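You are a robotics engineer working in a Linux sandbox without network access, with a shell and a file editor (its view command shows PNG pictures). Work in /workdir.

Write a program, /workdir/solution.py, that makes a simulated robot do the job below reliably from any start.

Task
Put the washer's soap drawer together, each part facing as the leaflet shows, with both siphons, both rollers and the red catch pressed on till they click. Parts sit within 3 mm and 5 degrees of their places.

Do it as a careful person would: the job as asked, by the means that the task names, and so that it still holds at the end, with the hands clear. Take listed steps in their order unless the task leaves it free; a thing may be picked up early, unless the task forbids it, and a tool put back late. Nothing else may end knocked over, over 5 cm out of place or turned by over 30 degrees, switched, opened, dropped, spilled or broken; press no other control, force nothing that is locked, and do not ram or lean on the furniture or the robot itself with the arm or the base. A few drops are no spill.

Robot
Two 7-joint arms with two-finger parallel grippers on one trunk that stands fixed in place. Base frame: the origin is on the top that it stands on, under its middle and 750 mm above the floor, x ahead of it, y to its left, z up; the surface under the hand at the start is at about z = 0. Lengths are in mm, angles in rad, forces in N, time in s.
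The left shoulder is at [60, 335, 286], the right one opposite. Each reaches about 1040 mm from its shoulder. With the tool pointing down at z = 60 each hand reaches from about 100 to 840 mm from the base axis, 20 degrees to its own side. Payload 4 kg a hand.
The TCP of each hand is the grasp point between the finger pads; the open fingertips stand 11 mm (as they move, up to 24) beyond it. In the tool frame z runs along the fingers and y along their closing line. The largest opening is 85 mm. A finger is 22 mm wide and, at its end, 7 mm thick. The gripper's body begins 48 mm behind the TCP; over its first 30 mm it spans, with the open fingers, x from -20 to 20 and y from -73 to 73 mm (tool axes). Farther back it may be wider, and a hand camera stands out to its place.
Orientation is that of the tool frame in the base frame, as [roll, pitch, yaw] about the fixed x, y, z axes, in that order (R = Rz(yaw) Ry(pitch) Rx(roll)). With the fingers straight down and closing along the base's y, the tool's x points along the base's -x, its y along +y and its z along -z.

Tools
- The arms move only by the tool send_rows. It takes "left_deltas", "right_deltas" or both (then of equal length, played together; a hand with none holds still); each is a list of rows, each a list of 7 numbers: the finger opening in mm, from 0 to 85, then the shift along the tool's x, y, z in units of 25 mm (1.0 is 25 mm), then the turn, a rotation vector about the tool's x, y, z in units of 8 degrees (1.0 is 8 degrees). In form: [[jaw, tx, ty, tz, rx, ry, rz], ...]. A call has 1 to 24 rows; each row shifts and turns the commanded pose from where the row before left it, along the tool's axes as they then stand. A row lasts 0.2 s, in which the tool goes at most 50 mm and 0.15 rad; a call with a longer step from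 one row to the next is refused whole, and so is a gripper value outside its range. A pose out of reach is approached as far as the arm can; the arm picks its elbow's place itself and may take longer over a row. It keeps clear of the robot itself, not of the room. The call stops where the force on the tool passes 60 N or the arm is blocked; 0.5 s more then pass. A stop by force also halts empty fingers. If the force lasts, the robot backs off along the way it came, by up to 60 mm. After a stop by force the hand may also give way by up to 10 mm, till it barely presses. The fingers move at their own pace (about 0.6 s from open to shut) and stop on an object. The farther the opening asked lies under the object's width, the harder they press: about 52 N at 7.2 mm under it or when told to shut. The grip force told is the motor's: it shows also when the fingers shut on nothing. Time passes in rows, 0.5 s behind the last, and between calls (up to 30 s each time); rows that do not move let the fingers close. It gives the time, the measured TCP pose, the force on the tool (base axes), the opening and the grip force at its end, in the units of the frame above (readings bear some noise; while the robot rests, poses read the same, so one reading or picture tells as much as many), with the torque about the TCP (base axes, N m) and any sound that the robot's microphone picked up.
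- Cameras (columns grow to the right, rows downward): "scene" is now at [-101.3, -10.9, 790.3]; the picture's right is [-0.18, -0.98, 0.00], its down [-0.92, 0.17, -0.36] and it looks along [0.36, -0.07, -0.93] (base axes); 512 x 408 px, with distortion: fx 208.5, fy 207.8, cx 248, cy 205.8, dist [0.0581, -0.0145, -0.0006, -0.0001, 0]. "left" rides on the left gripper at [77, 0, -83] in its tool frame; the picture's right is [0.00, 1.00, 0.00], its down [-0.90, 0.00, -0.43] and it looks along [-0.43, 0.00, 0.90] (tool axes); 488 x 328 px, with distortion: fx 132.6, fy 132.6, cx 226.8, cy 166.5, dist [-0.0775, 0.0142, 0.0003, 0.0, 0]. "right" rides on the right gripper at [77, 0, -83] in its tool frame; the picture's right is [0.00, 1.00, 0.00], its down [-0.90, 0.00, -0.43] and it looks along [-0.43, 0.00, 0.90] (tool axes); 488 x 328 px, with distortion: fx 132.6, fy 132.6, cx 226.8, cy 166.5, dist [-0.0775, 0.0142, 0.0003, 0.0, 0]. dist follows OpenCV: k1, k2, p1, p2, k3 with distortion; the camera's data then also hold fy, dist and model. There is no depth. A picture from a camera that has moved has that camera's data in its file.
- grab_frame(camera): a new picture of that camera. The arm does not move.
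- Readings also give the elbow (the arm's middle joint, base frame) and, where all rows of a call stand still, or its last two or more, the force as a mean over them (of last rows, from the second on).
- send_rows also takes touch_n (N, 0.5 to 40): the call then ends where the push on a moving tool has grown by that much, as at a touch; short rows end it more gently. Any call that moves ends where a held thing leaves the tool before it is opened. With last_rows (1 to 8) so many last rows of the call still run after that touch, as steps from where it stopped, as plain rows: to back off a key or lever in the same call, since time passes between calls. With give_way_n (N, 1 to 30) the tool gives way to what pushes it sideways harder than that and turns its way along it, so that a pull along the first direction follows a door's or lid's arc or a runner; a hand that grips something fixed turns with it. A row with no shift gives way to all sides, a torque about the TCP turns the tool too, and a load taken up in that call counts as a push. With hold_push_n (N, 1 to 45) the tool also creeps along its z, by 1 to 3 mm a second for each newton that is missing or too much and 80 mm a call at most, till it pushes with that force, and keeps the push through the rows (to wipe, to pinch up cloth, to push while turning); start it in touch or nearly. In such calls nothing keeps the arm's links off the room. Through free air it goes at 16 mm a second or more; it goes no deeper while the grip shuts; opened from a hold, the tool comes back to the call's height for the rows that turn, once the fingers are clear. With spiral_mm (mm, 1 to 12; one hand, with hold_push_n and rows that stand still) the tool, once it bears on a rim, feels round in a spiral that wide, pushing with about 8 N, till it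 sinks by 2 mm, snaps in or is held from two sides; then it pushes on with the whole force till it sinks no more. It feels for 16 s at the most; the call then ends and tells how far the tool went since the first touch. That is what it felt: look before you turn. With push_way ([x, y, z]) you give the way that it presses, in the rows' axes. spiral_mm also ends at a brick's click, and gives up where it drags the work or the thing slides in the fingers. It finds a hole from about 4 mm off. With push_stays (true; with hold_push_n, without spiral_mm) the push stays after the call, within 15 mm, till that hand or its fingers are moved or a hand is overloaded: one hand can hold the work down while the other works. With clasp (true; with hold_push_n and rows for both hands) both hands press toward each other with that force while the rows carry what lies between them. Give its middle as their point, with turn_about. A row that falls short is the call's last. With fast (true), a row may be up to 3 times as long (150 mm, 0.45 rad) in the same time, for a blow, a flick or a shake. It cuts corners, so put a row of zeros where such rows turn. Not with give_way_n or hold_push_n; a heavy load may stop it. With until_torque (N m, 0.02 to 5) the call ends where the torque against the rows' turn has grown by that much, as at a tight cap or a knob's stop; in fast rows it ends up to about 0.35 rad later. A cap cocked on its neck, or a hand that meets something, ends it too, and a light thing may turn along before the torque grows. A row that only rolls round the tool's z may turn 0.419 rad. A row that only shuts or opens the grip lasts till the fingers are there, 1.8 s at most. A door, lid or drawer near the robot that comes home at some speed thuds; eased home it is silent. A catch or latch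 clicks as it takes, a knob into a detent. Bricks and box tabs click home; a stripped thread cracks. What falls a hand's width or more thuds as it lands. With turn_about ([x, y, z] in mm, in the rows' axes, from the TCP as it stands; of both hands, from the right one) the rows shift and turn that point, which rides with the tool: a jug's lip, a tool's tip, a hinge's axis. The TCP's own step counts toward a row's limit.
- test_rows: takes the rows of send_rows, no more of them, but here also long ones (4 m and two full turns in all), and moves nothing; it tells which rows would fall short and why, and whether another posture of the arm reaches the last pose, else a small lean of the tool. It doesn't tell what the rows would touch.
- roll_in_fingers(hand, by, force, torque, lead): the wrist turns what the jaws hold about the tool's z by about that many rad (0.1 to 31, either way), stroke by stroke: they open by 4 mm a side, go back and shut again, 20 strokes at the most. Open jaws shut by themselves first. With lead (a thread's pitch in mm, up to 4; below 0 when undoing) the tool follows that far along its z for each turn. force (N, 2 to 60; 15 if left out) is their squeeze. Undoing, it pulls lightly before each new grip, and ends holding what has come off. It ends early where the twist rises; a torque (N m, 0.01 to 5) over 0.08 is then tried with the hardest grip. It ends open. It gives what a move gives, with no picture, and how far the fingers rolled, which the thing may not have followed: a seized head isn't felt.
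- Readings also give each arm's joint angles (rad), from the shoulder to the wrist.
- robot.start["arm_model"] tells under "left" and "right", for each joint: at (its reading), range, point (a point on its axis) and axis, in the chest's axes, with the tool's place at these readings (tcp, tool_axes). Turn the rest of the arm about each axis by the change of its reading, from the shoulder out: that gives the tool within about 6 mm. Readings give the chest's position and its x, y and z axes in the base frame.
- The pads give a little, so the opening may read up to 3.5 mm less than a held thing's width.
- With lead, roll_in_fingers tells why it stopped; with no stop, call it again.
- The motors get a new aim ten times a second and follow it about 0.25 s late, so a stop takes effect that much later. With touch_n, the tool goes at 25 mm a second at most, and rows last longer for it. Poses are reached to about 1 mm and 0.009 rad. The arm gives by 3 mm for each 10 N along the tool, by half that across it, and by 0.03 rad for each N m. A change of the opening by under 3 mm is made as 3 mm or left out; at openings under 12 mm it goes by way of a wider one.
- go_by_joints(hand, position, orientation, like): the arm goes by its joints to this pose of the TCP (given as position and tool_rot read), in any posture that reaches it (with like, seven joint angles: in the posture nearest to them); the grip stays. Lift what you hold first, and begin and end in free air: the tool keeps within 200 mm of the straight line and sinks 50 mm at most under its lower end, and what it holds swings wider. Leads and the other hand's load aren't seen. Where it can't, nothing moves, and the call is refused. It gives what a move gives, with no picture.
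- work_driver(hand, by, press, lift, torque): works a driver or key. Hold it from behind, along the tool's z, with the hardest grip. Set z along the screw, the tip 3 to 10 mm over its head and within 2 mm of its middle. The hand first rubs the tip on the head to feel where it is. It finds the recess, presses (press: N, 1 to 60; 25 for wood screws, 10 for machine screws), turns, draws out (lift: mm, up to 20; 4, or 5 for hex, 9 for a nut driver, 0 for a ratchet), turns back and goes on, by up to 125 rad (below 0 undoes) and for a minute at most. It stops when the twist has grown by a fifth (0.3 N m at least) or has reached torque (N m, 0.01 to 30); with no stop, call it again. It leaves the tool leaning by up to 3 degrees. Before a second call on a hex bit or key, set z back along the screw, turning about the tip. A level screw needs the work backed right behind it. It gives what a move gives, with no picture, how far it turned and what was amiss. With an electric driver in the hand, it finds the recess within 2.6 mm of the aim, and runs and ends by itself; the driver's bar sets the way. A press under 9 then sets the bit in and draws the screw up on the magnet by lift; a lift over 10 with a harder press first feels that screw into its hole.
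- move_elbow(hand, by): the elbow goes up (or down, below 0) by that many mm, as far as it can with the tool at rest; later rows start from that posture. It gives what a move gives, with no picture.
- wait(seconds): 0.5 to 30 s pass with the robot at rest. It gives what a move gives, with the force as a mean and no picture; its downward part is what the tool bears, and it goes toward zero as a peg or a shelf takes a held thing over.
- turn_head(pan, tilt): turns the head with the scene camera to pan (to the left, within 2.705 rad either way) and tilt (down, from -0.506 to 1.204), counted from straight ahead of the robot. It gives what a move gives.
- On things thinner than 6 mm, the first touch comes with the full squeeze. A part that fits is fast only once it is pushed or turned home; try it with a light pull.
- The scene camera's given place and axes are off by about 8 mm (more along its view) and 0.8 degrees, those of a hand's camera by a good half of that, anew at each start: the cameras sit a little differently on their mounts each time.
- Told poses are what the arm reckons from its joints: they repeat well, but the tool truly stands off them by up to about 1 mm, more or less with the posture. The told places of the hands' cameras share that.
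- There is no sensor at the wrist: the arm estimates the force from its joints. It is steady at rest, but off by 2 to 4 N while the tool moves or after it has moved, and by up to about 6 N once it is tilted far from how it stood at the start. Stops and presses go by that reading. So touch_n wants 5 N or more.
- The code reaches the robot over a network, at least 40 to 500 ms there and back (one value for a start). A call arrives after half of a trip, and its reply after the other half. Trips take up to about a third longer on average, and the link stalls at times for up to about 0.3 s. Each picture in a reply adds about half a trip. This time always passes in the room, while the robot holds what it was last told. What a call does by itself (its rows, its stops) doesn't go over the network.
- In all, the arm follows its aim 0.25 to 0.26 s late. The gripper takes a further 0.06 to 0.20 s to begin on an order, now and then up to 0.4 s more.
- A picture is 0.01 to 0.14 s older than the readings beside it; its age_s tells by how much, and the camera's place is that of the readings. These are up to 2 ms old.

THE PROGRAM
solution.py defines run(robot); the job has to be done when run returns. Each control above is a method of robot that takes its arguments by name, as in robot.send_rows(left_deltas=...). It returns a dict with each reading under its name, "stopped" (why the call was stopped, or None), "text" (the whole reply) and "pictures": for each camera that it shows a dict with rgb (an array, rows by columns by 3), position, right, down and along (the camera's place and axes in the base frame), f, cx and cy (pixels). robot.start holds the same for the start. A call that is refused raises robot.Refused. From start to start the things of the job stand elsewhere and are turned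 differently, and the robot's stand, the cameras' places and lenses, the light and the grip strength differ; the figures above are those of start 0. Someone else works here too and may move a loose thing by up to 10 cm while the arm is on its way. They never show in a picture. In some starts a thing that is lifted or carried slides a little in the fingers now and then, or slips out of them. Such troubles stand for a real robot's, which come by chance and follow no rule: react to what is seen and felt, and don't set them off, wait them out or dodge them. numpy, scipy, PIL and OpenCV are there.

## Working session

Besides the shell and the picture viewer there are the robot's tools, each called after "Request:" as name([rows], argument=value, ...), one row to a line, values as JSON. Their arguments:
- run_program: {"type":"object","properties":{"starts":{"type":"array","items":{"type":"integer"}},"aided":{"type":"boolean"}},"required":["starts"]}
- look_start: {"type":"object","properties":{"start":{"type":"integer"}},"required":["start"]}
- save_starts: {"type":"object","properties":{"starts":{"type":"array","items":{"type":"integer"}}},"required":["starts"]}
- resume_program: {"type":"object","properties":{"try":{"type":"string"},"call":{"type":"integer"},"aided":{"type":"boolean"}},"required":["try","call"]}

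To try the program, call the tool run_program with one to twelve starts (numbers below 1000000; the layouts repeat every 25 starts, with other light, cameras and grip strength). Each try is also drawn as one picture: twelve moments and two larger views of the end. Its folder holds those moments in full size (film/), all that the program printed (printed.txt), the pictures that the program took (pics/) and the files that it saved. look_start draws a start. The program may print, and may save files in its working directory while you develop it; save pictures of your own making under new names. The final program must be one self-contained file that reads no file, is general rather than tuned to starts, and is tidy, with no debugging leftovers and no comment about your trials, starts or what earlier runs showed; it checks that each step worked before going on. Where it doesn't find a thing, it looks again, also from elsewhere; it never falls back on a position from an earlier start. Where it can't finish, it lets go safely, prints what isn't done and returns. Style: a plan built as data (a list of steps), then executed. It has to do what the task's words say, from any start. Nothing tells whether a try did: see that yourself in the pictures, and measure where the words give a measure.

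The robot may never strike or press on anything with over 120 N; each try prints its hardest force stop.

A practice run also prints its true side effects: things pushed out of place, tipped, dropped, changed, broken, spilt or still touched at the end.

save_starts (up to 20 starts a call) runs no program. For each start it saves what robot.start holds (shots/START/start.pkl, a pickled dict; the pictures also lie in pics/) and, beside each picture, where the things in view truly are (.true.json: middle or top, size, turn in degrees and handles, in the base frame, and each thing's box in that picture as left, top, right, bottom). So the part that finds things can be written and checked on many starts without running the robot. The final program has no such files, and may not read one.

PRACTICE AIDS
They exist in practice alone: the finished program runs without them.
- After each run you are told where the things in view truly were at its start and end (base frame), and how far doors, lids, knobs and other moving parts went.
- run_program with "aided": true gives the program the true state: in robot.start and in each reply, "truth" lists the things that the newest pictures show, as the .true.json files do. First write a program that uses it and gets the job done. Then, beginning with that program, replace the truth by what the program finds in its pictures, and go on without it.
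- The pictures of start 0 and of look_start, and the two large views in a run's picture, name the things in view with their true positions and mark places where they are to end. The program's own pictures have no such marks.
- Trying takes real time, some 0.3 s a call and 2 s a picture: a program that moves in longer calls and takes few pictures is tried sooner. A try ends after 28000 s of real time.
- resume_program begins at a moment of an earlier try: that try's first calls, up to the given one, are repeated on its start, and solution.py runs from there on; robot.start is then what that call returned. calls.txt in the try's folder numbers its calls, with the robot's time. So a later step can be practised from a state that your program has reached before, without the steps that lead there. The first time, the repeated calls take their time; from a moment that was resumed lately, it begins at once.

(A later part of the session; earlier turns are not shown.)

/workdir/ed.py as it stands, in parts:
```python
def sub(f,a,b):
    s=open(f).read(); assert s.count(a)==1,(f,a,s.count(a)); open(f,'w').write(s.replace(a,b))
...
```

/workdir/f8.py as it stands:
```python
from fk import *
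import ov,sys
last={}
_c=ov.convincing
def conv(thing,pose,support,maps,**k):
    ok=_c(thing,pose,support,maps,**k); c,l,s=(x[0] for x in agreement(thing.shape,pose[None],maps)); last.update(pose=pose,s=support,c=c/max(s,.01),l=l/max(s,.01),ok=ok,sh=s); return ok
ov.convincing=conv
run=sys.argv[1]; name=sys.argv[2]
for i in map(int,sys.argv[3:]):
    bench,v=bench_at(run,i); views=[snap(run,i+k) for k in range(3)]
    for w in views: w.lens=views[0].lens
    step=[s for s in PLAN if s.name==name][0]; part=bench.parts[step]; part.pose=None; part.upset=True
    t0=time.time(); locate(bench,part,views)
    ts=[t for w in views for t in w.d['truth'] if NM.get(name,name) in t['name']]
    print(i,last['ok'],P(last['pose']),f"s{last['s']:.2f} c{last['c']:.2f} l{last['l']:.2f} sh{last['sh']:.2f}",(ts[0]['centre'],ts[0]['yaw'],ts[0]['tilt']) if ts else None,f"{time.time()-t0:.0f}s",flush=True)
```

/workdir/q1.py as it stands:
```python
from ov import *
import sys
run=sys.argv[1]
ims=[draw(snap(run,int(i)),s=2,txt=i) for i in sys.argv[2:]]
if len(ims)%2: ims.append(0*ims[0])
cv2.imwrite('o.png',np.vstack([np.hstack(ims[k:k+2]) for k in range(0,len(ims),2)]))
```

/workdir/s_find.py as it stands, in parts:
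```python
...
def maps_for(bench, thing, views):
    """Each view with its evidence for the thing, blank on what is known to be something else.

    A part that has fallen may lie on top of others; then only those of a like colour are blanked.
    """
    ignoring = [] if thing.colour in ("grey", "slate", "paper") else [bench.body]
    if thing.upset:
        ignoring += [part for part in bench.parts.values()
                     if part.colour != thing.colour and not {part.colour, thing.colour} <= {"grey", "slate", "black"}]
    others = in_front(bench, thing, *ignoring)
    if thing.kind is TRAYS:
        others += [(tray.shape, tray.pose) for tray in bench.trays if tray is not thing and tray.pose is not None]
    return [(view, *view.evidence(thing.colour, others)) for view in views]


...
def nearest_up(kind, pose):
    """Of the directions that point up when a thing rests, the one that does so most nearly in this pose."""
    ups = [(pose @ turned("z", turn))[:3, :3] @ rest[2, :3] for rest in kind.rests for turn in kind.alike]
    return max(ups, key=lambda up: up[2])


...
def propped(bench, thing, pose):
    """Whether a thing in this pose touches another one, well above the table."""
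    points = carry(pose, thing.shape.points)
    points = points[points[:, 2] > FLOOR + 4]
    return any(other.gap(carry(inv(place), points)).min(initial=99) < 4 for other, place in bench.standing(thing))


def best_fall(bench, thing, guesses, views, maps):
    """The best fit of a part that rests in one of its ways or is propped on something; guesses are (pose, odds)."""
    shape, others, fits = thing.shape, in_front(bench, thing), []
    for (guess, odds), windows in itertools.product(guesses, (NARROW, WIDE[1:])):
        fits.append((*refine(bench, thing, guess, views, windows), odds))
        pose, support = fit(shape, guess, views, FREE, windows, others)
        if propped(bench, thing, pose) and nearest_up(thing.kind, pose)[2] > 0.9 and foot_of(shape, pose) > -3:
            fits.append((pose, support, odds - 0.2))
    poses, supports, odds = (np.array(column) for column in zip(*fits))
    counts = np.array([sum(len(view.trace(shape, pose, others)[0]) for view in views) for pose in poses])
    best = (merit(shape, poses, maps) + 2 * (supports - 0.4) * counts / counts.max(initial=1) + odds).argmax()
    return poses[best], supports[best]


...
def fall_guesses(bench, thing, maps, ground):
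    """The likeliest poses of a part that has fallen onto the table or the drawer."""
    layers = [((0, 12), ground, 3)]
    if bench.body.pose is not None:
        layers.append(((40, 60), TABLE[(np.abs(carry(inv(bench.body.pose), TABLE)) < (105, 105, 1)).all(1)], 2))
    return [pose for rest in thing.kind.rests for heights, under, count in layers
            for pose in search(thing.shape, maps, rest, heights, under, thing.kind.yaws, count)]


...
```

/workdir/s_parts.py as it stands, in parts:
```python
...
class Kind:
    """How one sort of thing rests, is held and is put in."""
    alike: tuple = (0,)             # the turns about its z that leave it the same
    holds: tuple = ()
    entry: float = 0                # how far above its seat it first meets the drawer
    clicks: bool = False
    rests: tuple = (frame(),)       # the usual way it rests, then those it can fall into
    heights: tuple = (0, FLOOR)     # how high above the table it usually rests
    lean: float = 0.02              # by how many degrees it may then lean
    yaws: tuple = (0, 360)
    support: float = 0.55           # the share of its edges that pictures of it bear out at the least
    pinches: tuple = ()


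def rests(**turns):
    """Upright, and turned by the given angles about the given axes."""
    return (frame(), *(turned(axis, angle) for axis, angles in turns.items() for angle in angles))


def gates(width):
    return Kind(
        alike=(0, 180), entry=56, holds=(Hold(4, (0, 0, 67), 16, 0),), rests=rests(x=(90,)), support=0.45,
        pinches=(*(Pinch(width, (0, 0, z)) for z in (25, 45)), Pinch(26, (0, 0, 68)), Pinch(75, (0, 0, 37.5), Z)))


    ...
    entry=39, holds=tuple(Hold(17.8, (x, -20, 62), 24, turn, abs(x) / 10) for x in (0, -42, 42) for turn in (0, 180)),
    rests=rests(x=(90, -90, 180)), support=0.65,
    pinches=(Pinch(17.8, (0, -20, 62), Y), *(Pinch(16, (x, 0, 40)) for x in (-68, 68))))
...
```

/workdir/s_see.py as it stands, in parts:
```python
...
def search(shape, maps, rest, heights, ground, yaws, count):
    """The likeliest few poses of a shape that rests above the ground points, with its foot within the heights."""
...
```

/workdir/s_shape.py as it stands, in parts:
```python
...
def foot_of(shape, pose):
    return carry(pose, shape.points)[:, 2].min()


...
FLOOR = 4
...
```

```bash
cd /workdir && cat s_arm.py; sed -n 1,193p s_shape.py
```

```text
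# ---------------------------------------------------------------- one arm

LINK_BALLS = 8
FIRMEST_HOLD = 45       # N
STIFFNESS = 2.8         # N/mm


class Trouble(Exception):
    """Something didn't go as planned."""


class Blocked(Trouble):
    """An arm can't get to where it should."""

    def __init__(self, arm, reason):
        super().__init__(f"the {arm.name} arm is blocked: {reason}")
        self.arm = arm


class Arm:
    """One arm's readings, moves and camera."""

    def __init__(self, robot, name, readings):
        self.robot, self.name, self.readings = robot, name, readings
        chest = frame(readings["chest position"], np.array(readings["chest axes"]).T)
        self.chain = Chain(readings["arm_model"][name], chest)
        self.shoulder = self.chain.forward(np.zeros(7))[1][0, 1]
        self.lens = Lens()
        self.aim, self.jaw = self.tool, 85.0
        self.clicked = False
        self.load = self.width = self.grasp = None

    def read(self, key):
        return np.array(self.readings[f"{self.name}_{key}"], float)

    @property
    def tool(self):
        return frame(self.read("position"), Rotation.from_euler("xyz", self.read("tool_rot")).as_matrix())

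    @property
    def joints(self):
        return self.read("joint angles")

    @property
    def opening(self):
        return float(self.read("width"))

    def call(self, control, **arguments):
        try:
            reply = control(**arguments)
        except self.robot.Refused as refusal:
            raise Blocked(self, refusal) from None
        self.readings.update(reply)
        for sound in re.findall(r"\b(snap|click|pop)\b", " ".join(re.findall("heard:.*", reply["text"]))):
            self.clicked = sound != "pop"
        return reply

    def send(self, rows, **options):
        reply = self.call(self.robot.send_rows, **{f"{self.name}_deltas": rows}, **options)
        if reply["stopped"] or "hold_push_n" in options:
            self.aim = self.tool
        return reply

    def still(self, count=1):
        return [[self.jaw, 0, 0, 0, 0, 0, 0]] * count

    def grip(self, opening):
        self.jaw = float(opening)
        return self.send(self.still())

    def glide(self, goal, pace=30.0, **options):
        """Moves the tool in a straight line, by at most `pace` mm a row; tells whether it was stopped."""
        off = apart(self.aim, self.tool)
        step = apart(self.aim @ nudge(off * (0.5 if np.linalg.norm(off[:3]) < 3 else 1)), goal)
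        count = int(max(1, np.ceil(np.linalg.norm(step[:3]) / pace), np.ceil(np.linalg.norm(step[3:]) / 6)))
        turn = Rotation.from_rotvec(np.outer(np.arange(count), step[3:] / count), degrees=True)
        rows = [[self.jaw, *map(float, shift / 25), *map(float, step[3:] / count / 8)]
                for shift in turn.inv().apply(step[:3] / count)]
        self.aim = goal
        if any(self.send(rows[first:first + 24], **options)["stopped"] for first in range(0, count, 24)):
            return True
        if np.abs(apart(self.tool, goal)).max() > 7:
            self.aim = self.tool
            raise Blocked(self, "it fell short")
        return False

    def settle(self, goal, within=0.45):
        """Goes to a pose nearby, and trims it by the readings."""
        for _ in range(3):
            miss = apart(self.tool, goal)
            if np.abs(miss[:3]).max() < within and np.abs(miss[3:]).max() < 0.7 * within:
                break
            self.glide(goal)

    def bear_down(self, force, **options):
        """Pushes straight down with that force for a moment, and then eases off where it has got to."""
        down = -self.tool[2, :3]
        self.send(self.still(8), hold_push_n=float(min(force, FIRMEST_HOLD)), push_way=down.tolist(), **options)
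        if force > FIRMEST_HOLD and not self.clicked:
            self.send([[self.jaw, *(down * (force - FIRMEST_HOLD) / STIFFNESS / 25).tolist(), 0, 0, 0], *self.still(3)])
        if force > 12:
            self.send(self.still(6), hold_push_n=7.0, push_way=down.tolist())
        with contextlib.suppress(Blocked):
            self.go(self.tool, self.joints)

    def go(self, goal, joints):
        reply = self.call(self.robot.go_by_joints, hand=self.name, position=goal[:3, 3].tolist(),
                          orientation=Rotation.from_matrix(goal[:3, :3]).as_euler("xyz").tolist(), like=joints.tolist())
        self.aim = self.tool
        return reply

    def swing(self, joints, halvings=3):
        """Goes to a posture joint by joint; where the robot won't, in halves, and the last bits in straight lines."""
        goal = self.chain.forward(joints)[0][0]
        try:
            stopped = self.go(goal, joints)["stopped"]
        except Blocked:
            if halvings and np.abs(joints - self.joints).max() > 0.5:
                self.swing((self.joints + joints) / 2, halvings - 1)
                return self.swing(joints, halvings - 1)
            stopped = self.glide(goal, touch_n=12)
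        if stopped and self.load and self.opening < self.width - 2.6:
            raise Trouble("it has slipped out of the fingers")
        if stopped:
            raise Blocked(self, "it met something")

    def held(self):
        """The shape and pose of what the hand holds, as a list."""
        return [(self.load.shape, self.tool @ inv(self.grasp))] if self.load else []

    def balls(self, joints, opening=None):
        """Centres (for each posture) and radii of balls that enclose the arm's links, then its hand.

        The hand is taken as it is, with its load, or else empty at the given opening.
        """
        tools, corners, _ = self.chain.forward(joints)
        share = np.array([0.25, 0.5, 0.75, 1])[:, None]
        centres = [corners[:, None, a] * (1 - share) + corners[:, None, b] * share for a, b in ((1, 3), (3, 5))]
        half = (self.opening if opening is None else opening) / 2
        pairs = [(0, half + 2, 11, 13), (0, half + 12, -22, 22), (0, 41 + half / 4, -62, 25), (73, 25, -93, 38)]
        hand = [(x, side * y, z, radius) for side in (1, -1) for x, y, z, radius in pairs]
        hand += [(0, 0, z, 46) for z in (-110, -175, -240, -310)]
        if self.load and opening is None:
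            points = carry(inv(self.grasp), self.load.shape.points)
            hand += [(*point, 6) for point in points[::max(1, len(points) // 30)]]
        hand = np.array(hand)
        centres.append(hand[:, :3] @ tools[:, :3, :3].transpose(0, 2, 1) + tools[:, None, :3, 3])
        return np.concatenate(centres, 1), np.r_[np.full(LINK_BALLS, 52), hand[:, 3]]


# ---------------------------------------------------------------- keeping clear

def clearance(shape, pose, others):
    """The least distance between a shape and others, up to 30 mm."""
    least = min(30.0, foot_of(shape, pose))
    for other, place in others:
        step = inv(place) @ pose
        for a, b, into in ((shape, other, step), (other, shape, inv(step))):
            points = carry(into, a.points)
            near = ((points > b.points.min(0) - least) & (points < b.points.max(0) + least)).all(1)
            least = min(least, b.gap(points[near]).min(initial=least))
            if least <= 0:
                return least
    return least


def hand_clearance(tool, opening, others):
    return min(clearance(hand_shape(round(opening)), tool, others), clearance(CAMERA_HOUSING, tool, others))


# ---------------------------------------------------------------- shapes

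class Shape:
    """A rigid thing made of boxes (x0, x1, y0, y1, z0, z1) and upright rods (x, y, radius, z0, z1).

    Walls are boxes whose top is lighter than their sides; bores are circles (x, y, radius, z, facing).
    """

    def __init__(self, boxes=(), rods=(), walls=(), bores=(), spacing=3.0):
        blocks = np.array([*walls, *boxes], float).reshape(-1, 3, 2)
        self.low, self.high = blocks.min(2), blocks.max(2)
        self.rods = np.array(rods, float).reshape(-1, 5)
        self.spacing = spacing
        rows = [row for k in range(len(blocks)) for row in self._box_edges(k, k < len(walls))]
        for x, y, radius, z0, z1 in self.rods:
            rows += self._ring(x, y, radius, z0, -1, z1 - z0) + self._ring(x, y, radius, z1, 1, z1 - z0)
        rows = np.array(rows)
        point, side, cap = rows[:, :3], 0.2 * rows[:, 6:9], 0.2 * rows[:, 9:12]
        buried = np.any([self.gap(point + step) < 0 for step in (side + cap, side - cap, cap - side)], 0)
        holes = [row for x, y, radius, z, facing in bores for row in self._ring(x, y, radius, z, facing, 99)]
        self.edges = np.array([*rows[~buried], *holes])
        self.points = self.edges[:, :3]
        self.middle = (self.points.min(0) + self.points.max(0)) / 2
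        self.radius = np.linalg.norm(self.points - self.middle, axis=1).max()

    def _box_edges(self, k, light_top):
        """Rows of: point, direction, the two faces' normals, those faces' widths, light-top flag."""
        low, size, axes = self.low[k], self.high[k] - self.low[k], np.eye(3)
        for along, u, v in ((0, 1, 2), (1, 0, 2), (2, 0, 1)):
            count = max(1, round(size[along] / self.spacing))
            for a, b, i in np.ndindex(2, 2, count):
                point = low + size * ((i + 0.5) / count * axes[along] + a * axes[u] + b * axes[v])
                yield np.r_[point, axes[along], (2 * a - 1) * axes[u], (2 * b - 1) * axes[v],
                            size[v], size[u], light_top and v == 2 and b]

    def _ring(self, x, y, radius, z, facing, height):
        angles = np.linspace(0, 2 * np.pi, max(8, round(9 * radius / self.spacing)), endpoint=False)
        return [np.r_[x + radius * c, y + radius * s, z, -s, c, 0, c, s, 0, 0, 0, facing, height, 2 * radius, 0]
                for c, s in zip(np.cos(angles), np.sin(angles))]

    def open_edges(self):
        """The rows of `edges` that show from at least two of six places round about.

        A plain rod also has lines along its side, without a second face.
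        """
        eyes = self.middle + 4 * self.radius * np.r_[np.eye(3), -np.eye(3)] + 0.7 * self.radius * UP
        rows = list(self.edges[np.sum([~self.hides(self.points, eye) for eye in eyes], 0) > 1])
        angles = np.linspace(0, 2 * np.pi, 16, endpoint=False)
        for x, y, radius, z0, z1 in () if len(self.low) else self.rods:
            rows += [np.r_[x + radius * c, y + radius * s, z, UP, c, s, np.zeros(7)]
                     for c, s in zip(np.cos(angles), np.sin(angles)) for z in np.arange(z0 + 1, z1, self.spacing)]
        return np.array(rows)

    def skin(self):
        """Points spread over the surface, and their outward normals, each as long as its share of the area."""
        pitch, rows, axes = 1 + self.radius / 9, [], np.eye(3)
        for low, size in zip(self.low, self.high - self.low):
            for w, u, v in ((0, 1, 2), (1, 0, 2), (2, 0, 1)):
                m, n = np.ceil(size[[u, v]] / pitch).astype(int)
                rows += [np.r_[low + size * (far * axes[w] + (i + 0.5) / m * axes[u] + (j + 0.5) / n * axes[v]),
                               (2 * far - 1) * axes[w] * size[u] * size[v] / (m * n)]
                         for far, i, j in np.ndindex(2, m, n)]
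        for x, y, radius, z0, z1 in self.rods:
            m, n = np.ceil(np.array([2 * np.pi * radius, z1 - z0]) / pitch).astype(int)
            for angle in np.arange(m) * 2 * np.pi / m:
                out = radius * np.array([np.cos(angle), np.sin(angle), 0])
                rows += [np.r_[out + (x, y, z0 + (j + 0.5) / n * (z1 - z0)), out * 2 * np.pi * (z1 - z0) / (m * n)]
                         for j in range(n)]
                rows += [np.r_[share * out + (x, y, z), facing * UP * share / 1.2 * np.pi * radius ** 2 / m]
                         for share in (0.4, 0.8) for z, facing in ((z0, -1), (z1, 1))]
        rows = np.array(rows)
        rows = rows[self.gap(rows[:, :3] + 0.2 * unit(rows[:, 3:])) > 0]
        return rows[:, :3], rows[:, 3:]

    def gap(self, points):
        """Distance of points from the surface, below 0 inside."""
        points = points[..., None, :]
        over = np.maximum(self.low - points, points - self.high)
        x, y, radius, z0, z1 = self.rods.T
        rod = np.stack([np.hypot(points[..., 0] - x, points[..., 1] - y) - radius,
                        np.maximum(z0 - points[..., 2], points[..., 2] - z1)], -1)
        gaps = [np.linalg.norm(np.maximum(part, 0), axis=-1) + np.minimum(part.max(-1), 0) for part in (over, rod)]
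        return np.concatenate(gaps, -1).min(-1)

    def hides(self, points, eye, grow=-0.1):
        """Whether the shape lies between each point and the eye."""
        ray = eye - points
        ray = np.where(np.abs(ray) < 1e-6, 1e-6, ray)
        enter, leave = np.zeros((len(points), 1)), np.ones((len(points), 1))
        for axis in range(3):
            a = (self.low[:, axis] - grow - points[:, axis, None]) / ray[:, axis, None]
            b = (self.high[:, axis] + grow - points[:, axis, None]) / ray[:, axis, None]
            enter, leave = np.maximum(enter, np.minimum(a, b)), np.minimum(leave, np.maximum(a, b))
        hidden = (leave > enter).any(1)
        for x, y, radius, z0, z1 in self.rods:
            offset = points[:, :2] - (x, y)
            square, half = (ray[:, :2] ** 2).sum(1), (offset * ray[:, :2]).sum(1)
            root = np.sqrt(np.maximum(half ** 2 - square * ((offset ** 2).sum(1) - (radius + grow) ** 2), 0))
            a, b = (z0 - grow - points[:, 2]) / ray[:, 2], (z1 + grow - points[:, 2]) / ray[:, 2]
            enter = np.maximum(np.maximum((-half - root) / square, np.minimum(a, b)), 0)
            hidden |= np.minimum(np.minimum((root - half) / square, np.maximum(a, b)), 1) > enter
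        return hidden

    def outline(self, eye, focal):
        """Edge points that show from the eye: places, directions, outward normals and kinds.

        The kind is 1 on a contour, 0 on a crease, and 2 more at the light top of a wall.
        """
        edges = self.edges
        ray = eye - self.points
        scale = focal / (ray ** 2).sum(1)
        side, cap = (ray * edges[:, 6:9]).sum(1), (ray * edges[:, 9:12]).sum(1)
        side_px, cap_px = side * scale * edges[:, 12], cap * scale * edges[:, 13]
        contour = (side > 0) != (cap > 0)
        crease = (side_px > 3) & (cap_px > np.where(edges[:, 14] > 0, 1.2, 3))
        keep = contour | crease
        outward = np.where((side > 0)[:, None] & contour[:, None], edges[:, 9:12], edges[:, 6:9])
        rows = [np.c_[edges[:, :6], outward, contour + 2 * edges[:, 14]][keep]]
        for x, y, radius, z0, z1 in self.rods:
            toward = eye[:2] - (x, y)
            if np.hypot(*toward) > 1.2 * radius:
                heights = np.arange(z0 + 1, z1, self.spacing / 1.5)
                for sign in (1, -1):
                    angle = np.arctan2(toward[1], toward[0]) + sign * np.arccos(radius / np.hypot(*toward))
                    c, s = np.cos(angle), np.sin(angle)
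                    rows.append(np.array([[x + radius * c, y + radius * s, z, 0, 0, 1, c, s, 0, 1] for z in heights]))
        rows = np.concatenate(rows)
        rows = rows[~self.hides(rows[:, :3], eye)]
        return rows[:, :3], rows[:, 3:6], rows[:, 6:9], rows[:, 9].astype(int)


def foot_of(shape, pose):
    return carry(pose, shape.points)[:, 2].min()


def fence(x0, x1, y0, y1, thick, z0, z1):
    return [(x0, x0 + thick, y0, y1, z0, z1), (x1 - thick, x1, y0, y1, z0, z1),
            (x0, x1, y0, y0 + thick, z0, z1), (x0, x1, y1 - thick, y1, z0, z1)]


def gate_shape(width):
    return Shape([(-width / 2, width / 2, -2, 2, 0, 55), (-13, 13, -2, 2, 55, 75)])


def tip_reach(opening):
    """How far the fingertips stand beyond the TCP."""
    return 24 - 13 * (opening / 85) ** 2.5


@functools.lru_cache(maxsize=None)
def hand_shape(opening):
    """Fingers, links, gripper body and camera in the tool frame, for a whole number of mm of opening."""
    half, tip = opening / 2, tip_reach(opening)
    finger = [(11, half, half + 7, 37.5, 0), (8, half + 7, half + 14, 42, 14), (14, half, half + 22, 58, 37),
              (20, max(4, half - 14), half + 20, 90, 52), (12, half + 14, half + 36, 80, 42),
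              (12, half + 14, 50 + half / 2, 80, 58)]
    boxes = [(-wide, wide, side * inner, side * outer, tip - back, tip - front)
             for wide, inner, outer, back, front in finger for side in (1, -1)]
    boxes += [(-20, 20, -64 - opening / 9, 64 + opening / 9, -78, -48), (-38, 38, -42, 42, -150, -78)]
    return Shape(boxes, spacing=8)


CAMERA_HOUSING = Shape([(45, 100, -50, 50, -120, -66)], spacing=20)
TRUNK = Shape(rods=[(0, 0, 48, 0, 60), (0, 0, 42, 60, 900)], spacing=25)
ARM_BASES = Shape(rods=[(60, 330, 50, 0, 340), (60, -330, 50, 0, 340)], spacing=25)
FIXTURES = ((TRUNK, frame()), (ARM_BASES, frame()))

# The drawer's frame: origin under the middle of its box, y toward the rear, where the rollers go.
BODY = Shape(
    walls=[*fence(-90, 90, -110, 110, 3, 0, 60), (-22, -19, -110, 110, 0, 60), (33, 36, -110, 110, 0, 60),
           (-19, 33, -1.5, 1.5, 0, 60), *fence(-15.8, 15.8, 113.1, 132.8, 2.1, 0, 60)],
    boxes=[(-90, 90, -110, 110, 0, 4), (-80, -56, 110, 140, 0, 46), (56, 80, 110, 140, 0, 46),
           (-78, -58, -132, -110, 0, 10), (58, 78, -132, -110, 0, 10)],
    rods=[(7, 54.25, 6, 3, 35), (7, -54.25, 4.7, 3, 35), (-68, 127, 3, 46, 57.5), (68, 127, 3, 46, 57.5),
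          (-68, -122, 4, 10, 49), (68, -122, 4, 10, 49)],
    spacing=5)
WIDE_SIPHON, NARROW_SIPHON = (Shape(rods=[(0, 0, 9.4, 0, 40)], bores=[(0, 0, bore, 0, -1)]) for bore in (6.3, 5))
COVER = Shape([(-25.5, 25.5, -52, -43.2, 0, 4), (-25.5, 25.5, -20.2, 52, 0, 4), (-25.5, -15.9, -52, 52, 0, 4),
               (15.9, 25.5, -52, 52, 0, 4), (-5.8, 5.8, -12.8, 12.8, 4, 20)])
WIDE_GATE, NARROW_GATE = gate_shape(64), gate_shape(50)
ROLLER = Shape(rods=[(0, 0, 12, 0, 14)], bores=[(0, 0, 3.3, 14, 1), (0, 0, 3.3, 0, -1)], spacing=2.5)
CATCH = Shape([(-12, 12, -6, 6, 0, 30), (-9.2, 9.2, -21.6, -6, 25.5, 29.5)], spacing=2)
PANEL = Shape([(-105, 105, -28.7, -11.3, 0, 74)], [(x, 0, 8, 9, 50.3) for x in (-68, 68)],
              bores=[(x, 0, 4.3, 50.3, 1) for x in (-68, 68)], spacing=4)
FLOOR = 4
TRAY = Shape([(-100, 100, -130, 130, 0, FLOOR), *fence(-100, 100, -130, 130, 3, 0, 12)], spacing=6)
LEAFLET = Shape([(-210, 210, -3, 0, 0, 328)], spacing=10)
LEAFLET_LEAN = turned("x", -36)
WALL_BEHIND_LEAFLET = 195
```

```bash
cd /workdir && cat f4.py fell.py hook_toss.py mkt.sh hook_common.py; grep -h FELL runs/024*/log.txt | cut -c1-150 | head -70
```

```text
from fell import *
import sys,ov
part=int(sys.argv[1]); pat=sys.argv[2] if len(sys.argv)>2 else ''
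last={}
_c=ov.convincing
def conv(thing,pose,support,maps,**k):
    ok=_c(thing,pose,support,maps,**k); c,l,s=(x[0] for x in agreement(thing.shape,pose[None],maps)); last.update(pose=pose,s=support,c=c/max(s,.01),l=l/max(s,.01),ok=ok); return ok
ov.convincing=conv
SKIP=[('5',n) for n in('wide gate','right roller','release catch','front panel')]
for k,c in enumerate([c for c in cases() if re.search(pat,c[0][9:]+' '+c[1]) and (c[0][9:],c[1]) not in SKIP]):
    if k%2!=part: continue
    line=f"{c[0][9:]:>2} {c[1][:14]:14} t{c[6]:3d} z{c[5][2]:3.0f}"; pose=None; bad=False; t0=time.time()
    for which in('far','near'):
        r=setup(c,which)
        if r is None: continue
        bench,step,thing,views,t=r; thing.pose=pose; thing.upset=True
        if 'roller' in c[1]:
            o=[u for u in views[0].d['truth'] if 'roller' in u['name'] and np.linalg.norm(u['centre']-c[5])>9]
            for p in bench.parts.values():
                if p is not thing and 'roller' in p.name and p.pose is None and o: p.pose=tp(o[0])
        re_=True; locate(bench,thing,views)
        pose=thing.pose; q=last['pose']; d=np.linalg.norm(carry(q,thing.shape.middle)-t['centre']); dt=abs(lean_of(q)-t['tilt'])
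        if 'roller' in c[1]: dt=min(dt,abs(lean_of(q)-180+t['tilt']))
        line+=f" | {'L' if re_ else 'c'} {'ok' if last['ok'] else 'NO'} d{d:5.1f} dt{dt:4.0f} s{last['s']:.2f} c{last['c']:5.2f} l{last['l']:.2f}"
        bad=d>3 or dt>4 or not last['ok']
    print(line,f"{time.time()-t0:.0f}s",'<<<' if bad else '',flush=True)
"""cases of fallen parts from the drop data"""
from fk import *
import re
def cases():
    out=[]
    for d in sorted(glob.glob('runs/024_*')):
        for l in open(d+'/log.txt'):
            m=re.match(r'FELL (.*) v (\d+) (\d+) (\d+) \[(.*?)\] tilt (\d+)',l)
            if m: out.append((d[5:],m[1],int(m[2]),int(m[3]),int(m[4]),np.array(eval(m[5])),int(m[6])))
    return out
def setup(c,which):
    run,name,a,b,e,centre,tilt=c
    ids=range(a,b-1) if which=='far' else range(b,e)
    if not len(ids): return None
    bench,v=bench_at(run,ids[0]); views=[snap(run,i) for i in ids]
    for w in views: w.lens=views[0].lens
    step=[s for s in PLAN if s.name==name][0]; part=bench.parts[step]
    ts=[t for t in views[-1].d['truth'] if NM.get(name,name) in t['name']]
    t=min(ts,key=lambda t:np.linalg.norm(t['centre']-centre)) if ts else dict(centre=centre,tilt=tilt)
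    return bench,step,part,views,t
if __name__=='__main__':
    cs=cases(); print(len(cs))
    ims=[]
    for c in cs:
        if 'siphon' in c[1]:
            b,s,p,views,t=setup(c,'near')
            ims.append(np.vstack([draw(v,s=3,crop=around(v,t['centre'],24),txt=f"{c[0][9:]} t{t['tilt']}" if k==0 else '') for k,v in enumerate((views*3)[:3])]))
    cv2.imwrite('o.png',np.hstack(ims))

_insert=insert; TOSSED=set()
def insert(bench,step,arm):
    if step.name not in TOSSED and any(w in step.name for w in WHICH):
        TOSSED.add(step.name); rng=np.random.default_rng(int(abs(bench.body.pose[0,3])*1000)+len(TOSSED))
        toss(bench,arm,step,rng,rng.uniform(0.05,0.7)); arm.grip(0); raise Trouble('TOSSED')
    return _insert(bench,step,arm)
(cat s_kin.py s_shape.py s_see.py s_parts.py s_arm.py s_bench.py s_find.py s_job.py dbg.py hook_common.py hook_toss.py; echo "WHICH='$*'.split()") > solution.py


def toss(bench,arm,step,rng,f=None):
    _,tool=bench.best_stance(arm,step.kind,bench.seat(step),arm.grasp,arm.width,bench.standing())
    goal=overhead(tool); j0=arm.joints; j1=arm.chain.inverse(goal)[0]; f=rng.uniform(0.05,0.9) if f is None else f
    mid=arm.chain.forward(j0+(j1-j0)*f)[0][0]; nxt=arm.chain.forward(j0+(j1-j0)*(f+.1))[0][0]
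    d=unit((nxt-mid)[:3,3]*(1,1,0)); mid=frame(-45*d)@mid; mid[2,3]=185
    bench.travel(arm,mid,[frame(90*d)@mid])
    s=(arm.tool[:3,:3].T@d*28/25).tolist()
    arm.send([[0,*s,0,0,0]]+[[arm.width+5,*s,0,0,0]]*2); arm.jaw=arm.width+5; arm.aim=arm.tool
    arm.send(arm.still(5)); log('TOSSED',step.name,round(f,2))
def true_of(bench,arm,step):
    look(bench,arm); n=NM.get(step.name,step.name); ts=[t for k,t in G['truth'].items() if n in k]
    if 'roller' in n:
        o=[p.pose[:3,3] for s,p in bench.parts.items() if 'roller' in s.name and s is not step and p.pose is not None]
        ts=sorted(ts,key=lambda t:-np.linalg.norm(t['centre']-o[0])) if o else ts
    return ts[0]
FELL wide gate v 44 48 51 [324.0, 61.0, 2.0] tilt 90 [0.0, 4.0] body - off 0
FELL narrow gate v 56 60 63 [345.0, -22.0, 2.0] tilt 90 [0.0, 4.0] body - off 0
FELL left roller v 68 72 75 [437.0, -157.0, 7.0] tilt 0 [0.0, 14.0] body - off 0
FELL right roller v 80 84 87 [356.0, -266.0, 7.0] tilt 0 [0.0, 14.0] body [ 94. 138.] off 0
FELL front panel v 95 99 102 [193.0, -115.0, 78.0] tilt 90 [60.0, 97.0] body [ -1. -63.] off 0
FELL softener siphon v 20 24 27 [333.0, -32.0, 24.0] tilt 0 [4.0, 44.0] body [  1. -93.] off 0
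FELL bleach siphon v 32 36 39 [326.0, 34.0, 10.0] tilt 90 [-3.0, 23.0] body - off 0
FELL softener cover v 44 48 51 [379.0, 113.0, 21.0] tilt 12 [0.0, 42.0] body - off 0
FELL bleach cover v 56 60 63 [270.0, 120.0, 10.0] tilt 0 [0.0, 20.0] body - off 0
FELL wide gate v 68 72 75 [474.0, 237.0, 10.0] tilt 99 [-2.0, 22.0] body - off 0
FELL narrow gate v 80 84 87 [460.0, 85.0, 2.0] tilt 90 [0.0, 4.0] body - off 0
FELL left roller v 92 96 99 [336.0, -291.0, 7.0] tilt 0 [0.0, 14.0] body - off 0
FELL right roller v 104 108 111 [219.0, -310.0, 13.0] tilt 141 [-3.0, 29.0] body - off 0
FELL release catch v 116 120 123 [376.0, -269.0, 7.0] tilt 56 [-13.0, 27.0] body [-104.  123.] off 0
FELL front panel v 128 132 135 [376.0, -405.0, 45.0] tilt 2 [4.0, 86.0] body - off 0
FELL softener siphon v 20 24 27 [348.0, 104.0, 9.0] tilt 90 [-2.0, 21.0] body - off 0
FELL bleach siphon v 32 36 39 [323.0, 192.0, 24.0] tilt 0 [4.0, 44.0] body - off 0
FELL softener cover v 44 48 51 [496.0, 74.0, 12.0] tilt 140 [-12.0, 35.0] body - off 0
FELL bleach cover v 56 60 63 [390.0, 49.0, 10.0] tilt 0 [0.0, 20.0] body - off 0
FELL wide gate v 68 72 75 [448.0, 83.0, 38.0] tilt 0 [0.0, 75.0] body - off 0
FELL narrow gate v 80 84 87 [573.0, 157.0, 2.0] tilt 90 [0.0, 4.0] body - off 0
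FELL left roller v 92 96 99 [523.0, -179.0, 12.0] tilt 90 [-4.0, 28.0] body - off 0
FELL right roller v 104 108 111 [394.0, -302.0, 15.0] tilt 21 [4.0, 26.0] body - off 0
FELL release catch v 116 120 123 [443.0, -220.0, 12.0] tilt 90 [0.0, 24.0] body - off 0
FELL front panel v 128 132 135 [283.0, -193.0, 60.0] tilt 90 [41.0, 78.0] body [ 77. -39.] off 0
FELL softener siphon v 20 24 27 [427.0, 185.0, 10.0] tilt 90 [-1.0, 20.0] body - off 0
FELL bleach siphon v 32 36 39 [395.0, 55.0, 10.0] tilt 90 [-4.0, 23.0] body - off 0
FELL softener cover v 44 48 51 [391.0, 101.0, 12.0] tilt 140 [-12.0, 35.0] body - off 0
FELL bleach cover v 56 60 63 [255.0, 135.0, 10.0] tilt 0 [0.0, 20.0] body - off 0
FELL wide gate v 68 72 75 [367.0, 46.0, 2.0] tilt 90 [0.0, 4.0] body - off 0
FELL narrow gate v 80 84 87 [320.0, 66.0, 5.0] tilt 94 [0.0, 11.0] body - off 0
FELL left roller v 92 96 99 [379.0, -242.0, 7.0] tilt 0 [0.0, 14.0] body - off 0
FELL right roller v 104 108 111 [379.0, -242.0, 7.0] tilt 0 [0.0, 14.0] body - off 0
FELL release catch v 116 120 123 [401.0, -237.0, 12.0] tilt 90 [0.0, 24.0] body - off 0
FELL front panel v 128 132 134 [256.0, -150.0, 60.0] tilt 90 [41.0, 78.0] body [68. 14.] off 0
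FELL wide gate v 48 52 55 [355.0, -17.0, 62.0] tilt 90 [60.0, 64.0] body [ 78. -42.] off 0
FELL narrow gate v 60 64 67 [392.0, 316.0, 18.0] tilt 84 [8.0, 27.0] body - off 0
FELL left roller v 72 76 79 [304.0, -245.0, 7.0] tilt 0 [0.0, 14.0] body - off 0
FELL right roller v 84 88 91 [368.0, -212.0, 7.0] tilt 0 [0.0, 14.0] body - off 0
FELL release catch v 96 100 103 [367.0, -210.0, 12.0] tilt 90 [0.0, 24.0] body - off 0
FELL front panel v 108 112 115 [432.0, -243.0, 44.0] tilt 4 [-1.0, 89.0] body - off 0
FELL softener siphon v 20 24 27 [409.0, -107.0, 24.0] tilt 180 [4.0, 44.0] body [-45.  98.] off 0
FELL bleach siphon v 32 36 39 [232.0, 148.0, 24.0] tilt 0 [4.0, 44.0] body - off 0
FELL softener cover v 44 48 51 [345.0, 206.0, 24.0] tilt 3 [12.0, 37.0] body - off 0
FELL bleach cover v 56 60 63 [294.0, 71.0, 21.0] tilt 5 [5.0, 36.0] body - off 0
FELL wide gate v 68 72 75 [415.0, 161.0, 42.0] tilt 0 [4.0, 79.0] body - off 0
FELL narrow gate v 80 84 87 [438.0, -11.0, 4.0] tilt 90 [0.0, 9.0] body - off 0
FELL left roller v 92 96 99 [475.0, -100.0, 12.0] tilt 90 [-3.0, 27.0] body - off 0
FELL right roller v 104 108 111 [239.0, -413.0, 11.0] tilt 0 [4.0, 18.0] body - off 0
FELL release catch v 116 120 123 [415.0, -400.0, 19.0] tilt 0 [4.0, 34.0] body - off 0
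FELL front panel v 128 132 135 [354.0, -498.0, 41.0] tilt 0 [4.0, 78.0] body - off 0
FELL softener siphon v 17 21 24 [336.0, -47.0, 14.0] tilt 90 [1.0, 26.0] body [-62.  63.] off 0
FELL bleach siphon v 29 33 36 [273.0, 13.0, 10.0] tilt 90 [-2.0, 21.0] body - off 0
FELL softener cover v 41 45 48 [390.0, 65.0, 10.0] tilt 0 [0.0, 20.0] body - off 0
FELL wide gate v 58 62 65 [313.0, 44.0, 6.0] tilt 90 [0.0, 12.0] body - off 0
FELL left roller v 72 76 79 [433.0, -215.0, 7.0] tilt 0 [0.0, 14.0] body - off 0
FELL right roller v 84 88 91 [377.0, -216.0, 7.0] tilt 0 [0.0, 14.0] body - off 0
FELL release catch v 96 100 103 [377.0, -280.0, 7.0] tilt 56 [-13.0, 27.0] body - off 0
FELL front panel v 108 112 115 [112.0, -212.0, 24.0] tilt 98 [0.0, 47.0] body - off 0
FELL wide gate v 48 52 55 [351.0, 31.0, 2.0] tilt 90 [0.0, 4.0] body - off 0
FELL narrow gate v 60 64 67 [405.0, 147.0, 8.0] tilt 98 [0.0, 16.0] body - off 0
FELL left roller v 72 76 79 [323.0, -219.0, 7.0] tilt 180 [0.0, 14.0] body - off 0
FELL right roller v 84 88 91 [304.0, -226.0, 12.0] tilt 90 [-4.0, 29.0] body - off 0
FELL release catch v 96 100 103 [446.0, -446.0, 12.0] tilt 90 [0.0, 24.0] body - off 0
FELL front panel v 111 115 115 [87.0, -12.0, 38.0] tilt 49 [0.0, 76.0] body - off 0
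```

```bash
cd /workdir && cat ed.py
python - <<'E'
from ed import *
sub('s_parts.py','''    heights: tuple = (0, FLOOR) ''','''    props: tuple = ()               # the ways in which it can end up leaning against something
    heights: tuple = (0, FLOOR) ''')
sub('s_parts.py','''rests=rests(x=(90,)), support=0.45,
''','''rests=rests(x=(90,)), support=0.45,
        props=rests(x=(30, 60, 120, 150))[1:],
''')
sub('s_parts.py','''    rests=rests(x=(90, -90, 180)), support=0.65,''','''    rests=rests(x=(90, -90, 180)), props=rests(x=(33, -33, 147, -147))[1:], support=0.65,''')
sub('s_find.py','''        ignoring += [part for part in bench.parts.values()
''','''        ignoring += [bench.leaflet] if thing.kind.props else []
        ignoring += [part for part in bench.parts.values()
''')
sub('s_find.py','''        if propped(bench, thing, pose) and nearest_up(thing.kind, pose)[2] > 0.9 and foot_of(shape, pose) > -3:''',
'''        steady = thing.kind.props or nearest_up(thing.kind, pose)[2] > 0.9
        if steady and propped(bench, thing, pose) and foot_of(shape, pose) > -3:''')
sub('s_find.py','''    return [pose for rest in thing.kind.rests for heights, under, count in layers
            for pose in search(thing.shape, maps, rest, heights, under, thing.kind.yaws, count)]''',
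'''    ways = [*itertools.product(thing.kind.rests, layers), *((prop, ((0, FLOOR), ground, 2)) for prop in thing.kind.props)]
    return [pose for rest, (heights, under, count) in ways
            for pose in search(thing.shape, maps, rest, heights, under, thing.kind.yaws, count)]''')
E
export OMP_NUM_THREADS=1; (python f8.py 036_start503 "front panel" 82 124 148 85 88 > a.txt 2>&1 &  python f8.py 036_start503 "front panel" 145 172 103 121 > b.txt 2>&1; wait); cat a.txt b.txt; grep -n 'locate\|FELL\|MOVED\|TOSSED' runs/025_start0/log.txt | grep -i 'narrow' | head -12 | cut -c1-200
```

```text
def sub(f,a,b):
    s=open(f).read(); assert s.count(a)==1,(f,a,s.count(a)); open(f,'w').write(s.replace(a,b))
def between(f,a,b,new):
    s=open(f).read(); i=s.index(a); j=s.index(b,i+1) if b else len(s); open(f,'w').write(s[:i]+new+s[j:])
82 True [ 456.81 -112.66   15.15   89.77   30.84] s0.89 c0.86 l0.63 sh0.97 ([485.0, -113.0, 41.0], 90.0, 30) 14s
124 True [ 456.82 -112.31   14.27   89.89   30.16] s0.84 c0.89 l0.61 sh0.69 ([485.0, -113.0, 41.0], 90.0, 30) 14s
148 True [ 456.82 -112.01   13.67   90.24   30.48] s0.89 c0.92 l0.71 sh0.62 ([485.0, -113.0, 41.0], 90.0, 30) 13s
85 True [ 456.86 -113.32   13.16   89.42   30.78] s0.83 c0.90 l0.63 sh0.70 ([485.0, -113.0, 41.0], 90.0, 30) 14s
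88 False [203.53 359.79   7.88  86.67  90.  ] s0.31 c0.62 l0.38 sh0.82 ([485.0, -113.0, 41.0], 90.0, 30) 13s
145 True [ 456.15 -112.65   14.35   89.31   31.32] s0.86 c0.85 l0.65 sh0.65 ([485.0, -113.0, 41.0], 90.0, 30) 14s
172 True [ 456.43 -113.     14.4    89.59   31.37] s0.82 c0.90 l0.62 sh0.70 ([485.0, -113.0, 41.0], 90.0, 30) 14s
103 True [ 455.8  -112.73   13.13   88.87   32.37] s0.75 c0.98 l0.64 sh0.70 ([485.0, -113.0, 41.0], 90.0, 30) 14s
121 True [ 456.65 -113.45   13.08   89.31   30.62] s0.82 c0.91 l0.63 sh0.70 ([485.0, -113.0, 41.0], 90.0, 30) 14s
37:[130 c30] locate narrow gate ok v[4, 6, 8] sup 0.60 col 0.92 lin 0.21 shown 0.87 [435.5 277.3   4.   76.4   0. ] err [-1.2 -0.7 -0.5 -0.  -0.  -3.6] tilt 0
152:[456 c105] locate narrow gate NO v[28, 29, 30] sup 0.64 col 0.57 lin 0.68 shown 0.99 [ 368.2 -138.7    4.    77.     0. ] err [420.2   5.3  -0.5   0.    0.   -3. ] tilt 0 <<<<
219:[584 c159] locate narrow gate NO v[41, 42, 43] sup 0.79 col 0.66 lin 0.65 shown 0.75 [ 136.2 -151.9    4.    72.7    0. ] err [ 473.5 -220.9   -0.5   -0.    -0.    -7.3] tilt 0 <<<<
230:[625 c165] locate narrow gate ok v[44, 45, 46] sup 0.80 col 0.95 lin 0.76 shown 0.47 [434.3 280.5   7.6 -99.3   5.4] err [-4.1 -2.5  3.1 -2.1  4.9  0.7] tilt 0 <<<<
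522:[1292 c403] locate narrow gate NO v[96, 97, 98] sup 0.65 col 1.18 lin 0.36 shown 1.00 [435.2 276.2   4.   79.    0. ] err [-0.2  0.1 -0.5 -0.   0.  -1. ] tilt 0
529:[1324 c409] locate narrow gate NO v[99, 100, 101] sup 0.65 col 1.14 lin 0.31 shown 1.00 [436.  276.1   4.   79.1   0. ] err [-0.3  1.  -0.5  0.  -0.  -0.9] tilt 0
535:[1357 c415] locate narrow gate NO v[102, 103, 104] sup 0.79 col 1.17 lin 0.20 shown 1.00 [438.4 276.1   5.   79.7   3.1] err [-0.6  3.3  0.5  0.3 -4.8 -0.3] tilt 0
541:[1389 c421] locate narrow gate NO v[105, 106, 107] sup 0.62 col 1.20 lin 0.52 shown 0.67 [434.9 276.3   4.   78.5   0. ] err [-0.2 -0.1 -0.5  0.  -0.  -1.5] tilt 0
546:[1422 c427] locate narrow gate NO v[108, 109, 110] sup 0.63 col 0.80 lin 0.54 shown 0.47 [436.7 267.5   4.   83.2   0. ] err [ 8.1  3.1 -0.5 -0.   0.   3.2] tilt 0 <<<<
553:[1454 c433] locate narrow gate NO v[111, 112, 113] sup 0.68 col 0.73 lin 0.48 shown 1.00 [ 373.2 -105.6    4.  -110.6    0. ] err [386.6   5.4  -0.5  -0.   -0.  -10.6] tilt 0 <<<<
564:[1487 c439] locate narrow gate ok v[114, 115, 116] sup 0.83 col 0.59 lin 0.71 shown 1.00 [ 233.6 -224.5    4.   -17.7    0. ] err [ 527.8 -111.4   -0.5    0.    -0.    82.3] tilt 0 <<<<
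576:[1522 c445] locate narrow gate NO v[117, 118, 119] sup 0.59 col 0.71 lin 0.60 shown 1.00 [ 147.3 -195.6    4.   -16.9    0. ] err [ 514.4 -201.5   -0.5    0.     0.    83.1] tilt 0 <<<<
```

```bash
cd /workdir && export OMP_NUM_THREADS=1; (python f4.py 0 'gate|panel' > a.txt 2>&1 & python f4.py 1 'gate|panel' > b.txt 2>&1; wait); cat a.txt b.txt; grep -n 'MOVED.*narrow' runs/025_start0/log.txt | cut -c1-200 | head -20
```

```text
 0 wide gate      t 90 z  2 | L ok d  0.8 dt   0 s0.93 c 1.33 l0.73 | L ok d  0.7 dt   0 s0.95 c 1.49 l0.79 14s 
 0 front panel    t 90 z 78 | L ok d 18.2 dt   1 s0.98 c 1.28 l0.95 | L ok d 18.1 dt   0 s0.99 c 1.30 l1.02 27s <<<
 1 narrow gate    t 90 z  2 | L ok d  1.7 dt   0 s0.96 c 1.35 l0.58 | L ok d  1.5 dt   0 s0.95 c 1.40 l0.61 13s 
11 wide gate      t  0 z 38 | L ok d  1.0 dt   0 s0.93 c 0.85 l0.61 | L ok d  0.9 dt   0 s0.99 c 0.85 l0.62 14s 
11 front panel    t 90 z 60 | L ok d  0.6 dt 180 s0.82 c 1.50 l0.66 | L ok d  1.6 dt   0 s0.99 c 1.45 l0.80 28s 
12 narrow gate    t 94 z  5 | L ok d  3.1 dt   4 s0.92 c 1.20 l0.52 | L ok d  3.1 dt   4 s0.95 c 1.23 l0.60 14s <<<
 3 wide gate      t 90 z 62 | L ok d  2.1 dt   2 s0.96 c 1.38 l0.71 | L ok d  2.0 dt   1 s0.93 c 1.35 l0.78 16s 
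 3 front panel    t  4 z 44 | L ok d  0.6 dt   1 s0.93 c 1.06 l0.69 | L ok d  0.4 dt   1 s0.92 c 1.09 l0.69 27s 
 6 wide gate      t 90 z  6 | L ok d  4.0 dt   0 s0.90 c 1.32 l0.73 | L ok d  4.1 dt   0 s0.90 c 1.34 l0.75 15s <<<
 8 wide gate      t 90 z  2 | L ok d  2.0 dt   0 s0.97 c 1.25 l0.69 | L ok d  1.4 dt   0 s0.99 c 1.45 l0.80 15s 
 8 front panel    t 49 z 38 | L NO d 20.3 dt  41 s0.47 c 1.14 l0.54 14s <<<
 0 narrow gate    t 90 z  2 | L ok d  2.0 dt   0 s0.93 c 1.28 l0.49 | L ok d  1.6 dt   0 s0.97 c 1.44 l0.60 15s 
 1 wide gate      t 99 z 10 | L ok d  1.4 dt   3 s0.96 c 1.10 l0.70 | L ok d  1.2 dt   1 s0.97 c 1.16 l0.75 14s 
 1 front panel    t  2 z 45 | L ok d  1.2 dt   0 s0.90 c 1.21 l0.69 | L ok d  0.8 dt   0 s0.93 c 1.33 l0.72 26s 
11 narrow gate    t 90 z  2 | L ok d  0.5 dt   0 s0.84 c 1.35 l0.50 | L ok d  0.4 dt   0 s0.92 c 1.38 l0.61 12s 
12 wide gate      t 90 z  2 | L ok d  1.1 dt   0 s0.99 c 1.38 l0.72 | L ok d  1.1 dt   0 s0.95 c 1.39 l0.78 14s 
12 front panel    t 90 z 60 | L NO d575.6 dt  90 s0.46 c 1.03 l0.36 | L NO d467.9 dt   0 s0.36 c 0.66 l0.42 21s <<<
 3 narrow gate    t 84 z 18 | L ok d  1.7 dt   1 s0.93 c 1.08 l0.50 | L ok d  1.2 dt   1 s0.97 c 1.18 l0.53 13s 
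 5 narrow gate    t 90 z  4 | L ok d  2.5 dt   0 s0.90 c 1.25 l0.55 | L ok d  2.8 dt   0 s0.91 c 1.32 l0.60 14s 
 6 front panel    t 98 z 24 | L ok d  1.2 dt   0 s0.90 c 1.11 l0.64 | L ok d  1.0 dt   0 s0.93 c 1.10 l0.67 28s 
 8 narrow gate    t 98 z  8 | L ok d  1.7 dt   2 s0.97 c 1.29 l0.54 | L ok d  1.6 dt   1 s0.98 c 1.39 l0.60 14s 
```

```bash
cd /workdir && export OMP_NUM_THREADS=1; python q1.py 024_start12 128 129 132 133; grep -n 'narrow' runs/025_start0/log.txt | grep -v 'locate\|confirm\|seatcheck' | cut -c1-170 | sed -n '1,14p;$p'
```

```text
516:[1262 c397] >> size_up narrow gate
523:[1292 c403] sized narrow gate upset None
565:[1487 c439] >> size_up narrow gate
577:[1522 c445] sized narrow gate upset None
600:[1593 c457] >> size_up narrow gate
611:[1628 c463] sized narrow gate upset None
634:[1697 c475] >> size_up narrow gate
645:[1732 c481] sized narrow gate upset None
668:[1801 c493] >> size_up narrow gate
679:[1836 c499] sized narrow gate upset None
680:[1836 c499] PRINT narrow gate: no grasp suits its seat
705:[1907 c513] >> size_up narrow gate
716:[1942 c519] sized narrow gate upset None
739:[2011 c531] >> size_up narrow gate
2790:[9197 c1950] PRINT TRUTH BAD ['narrow gate', 'right roller flipped']
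```

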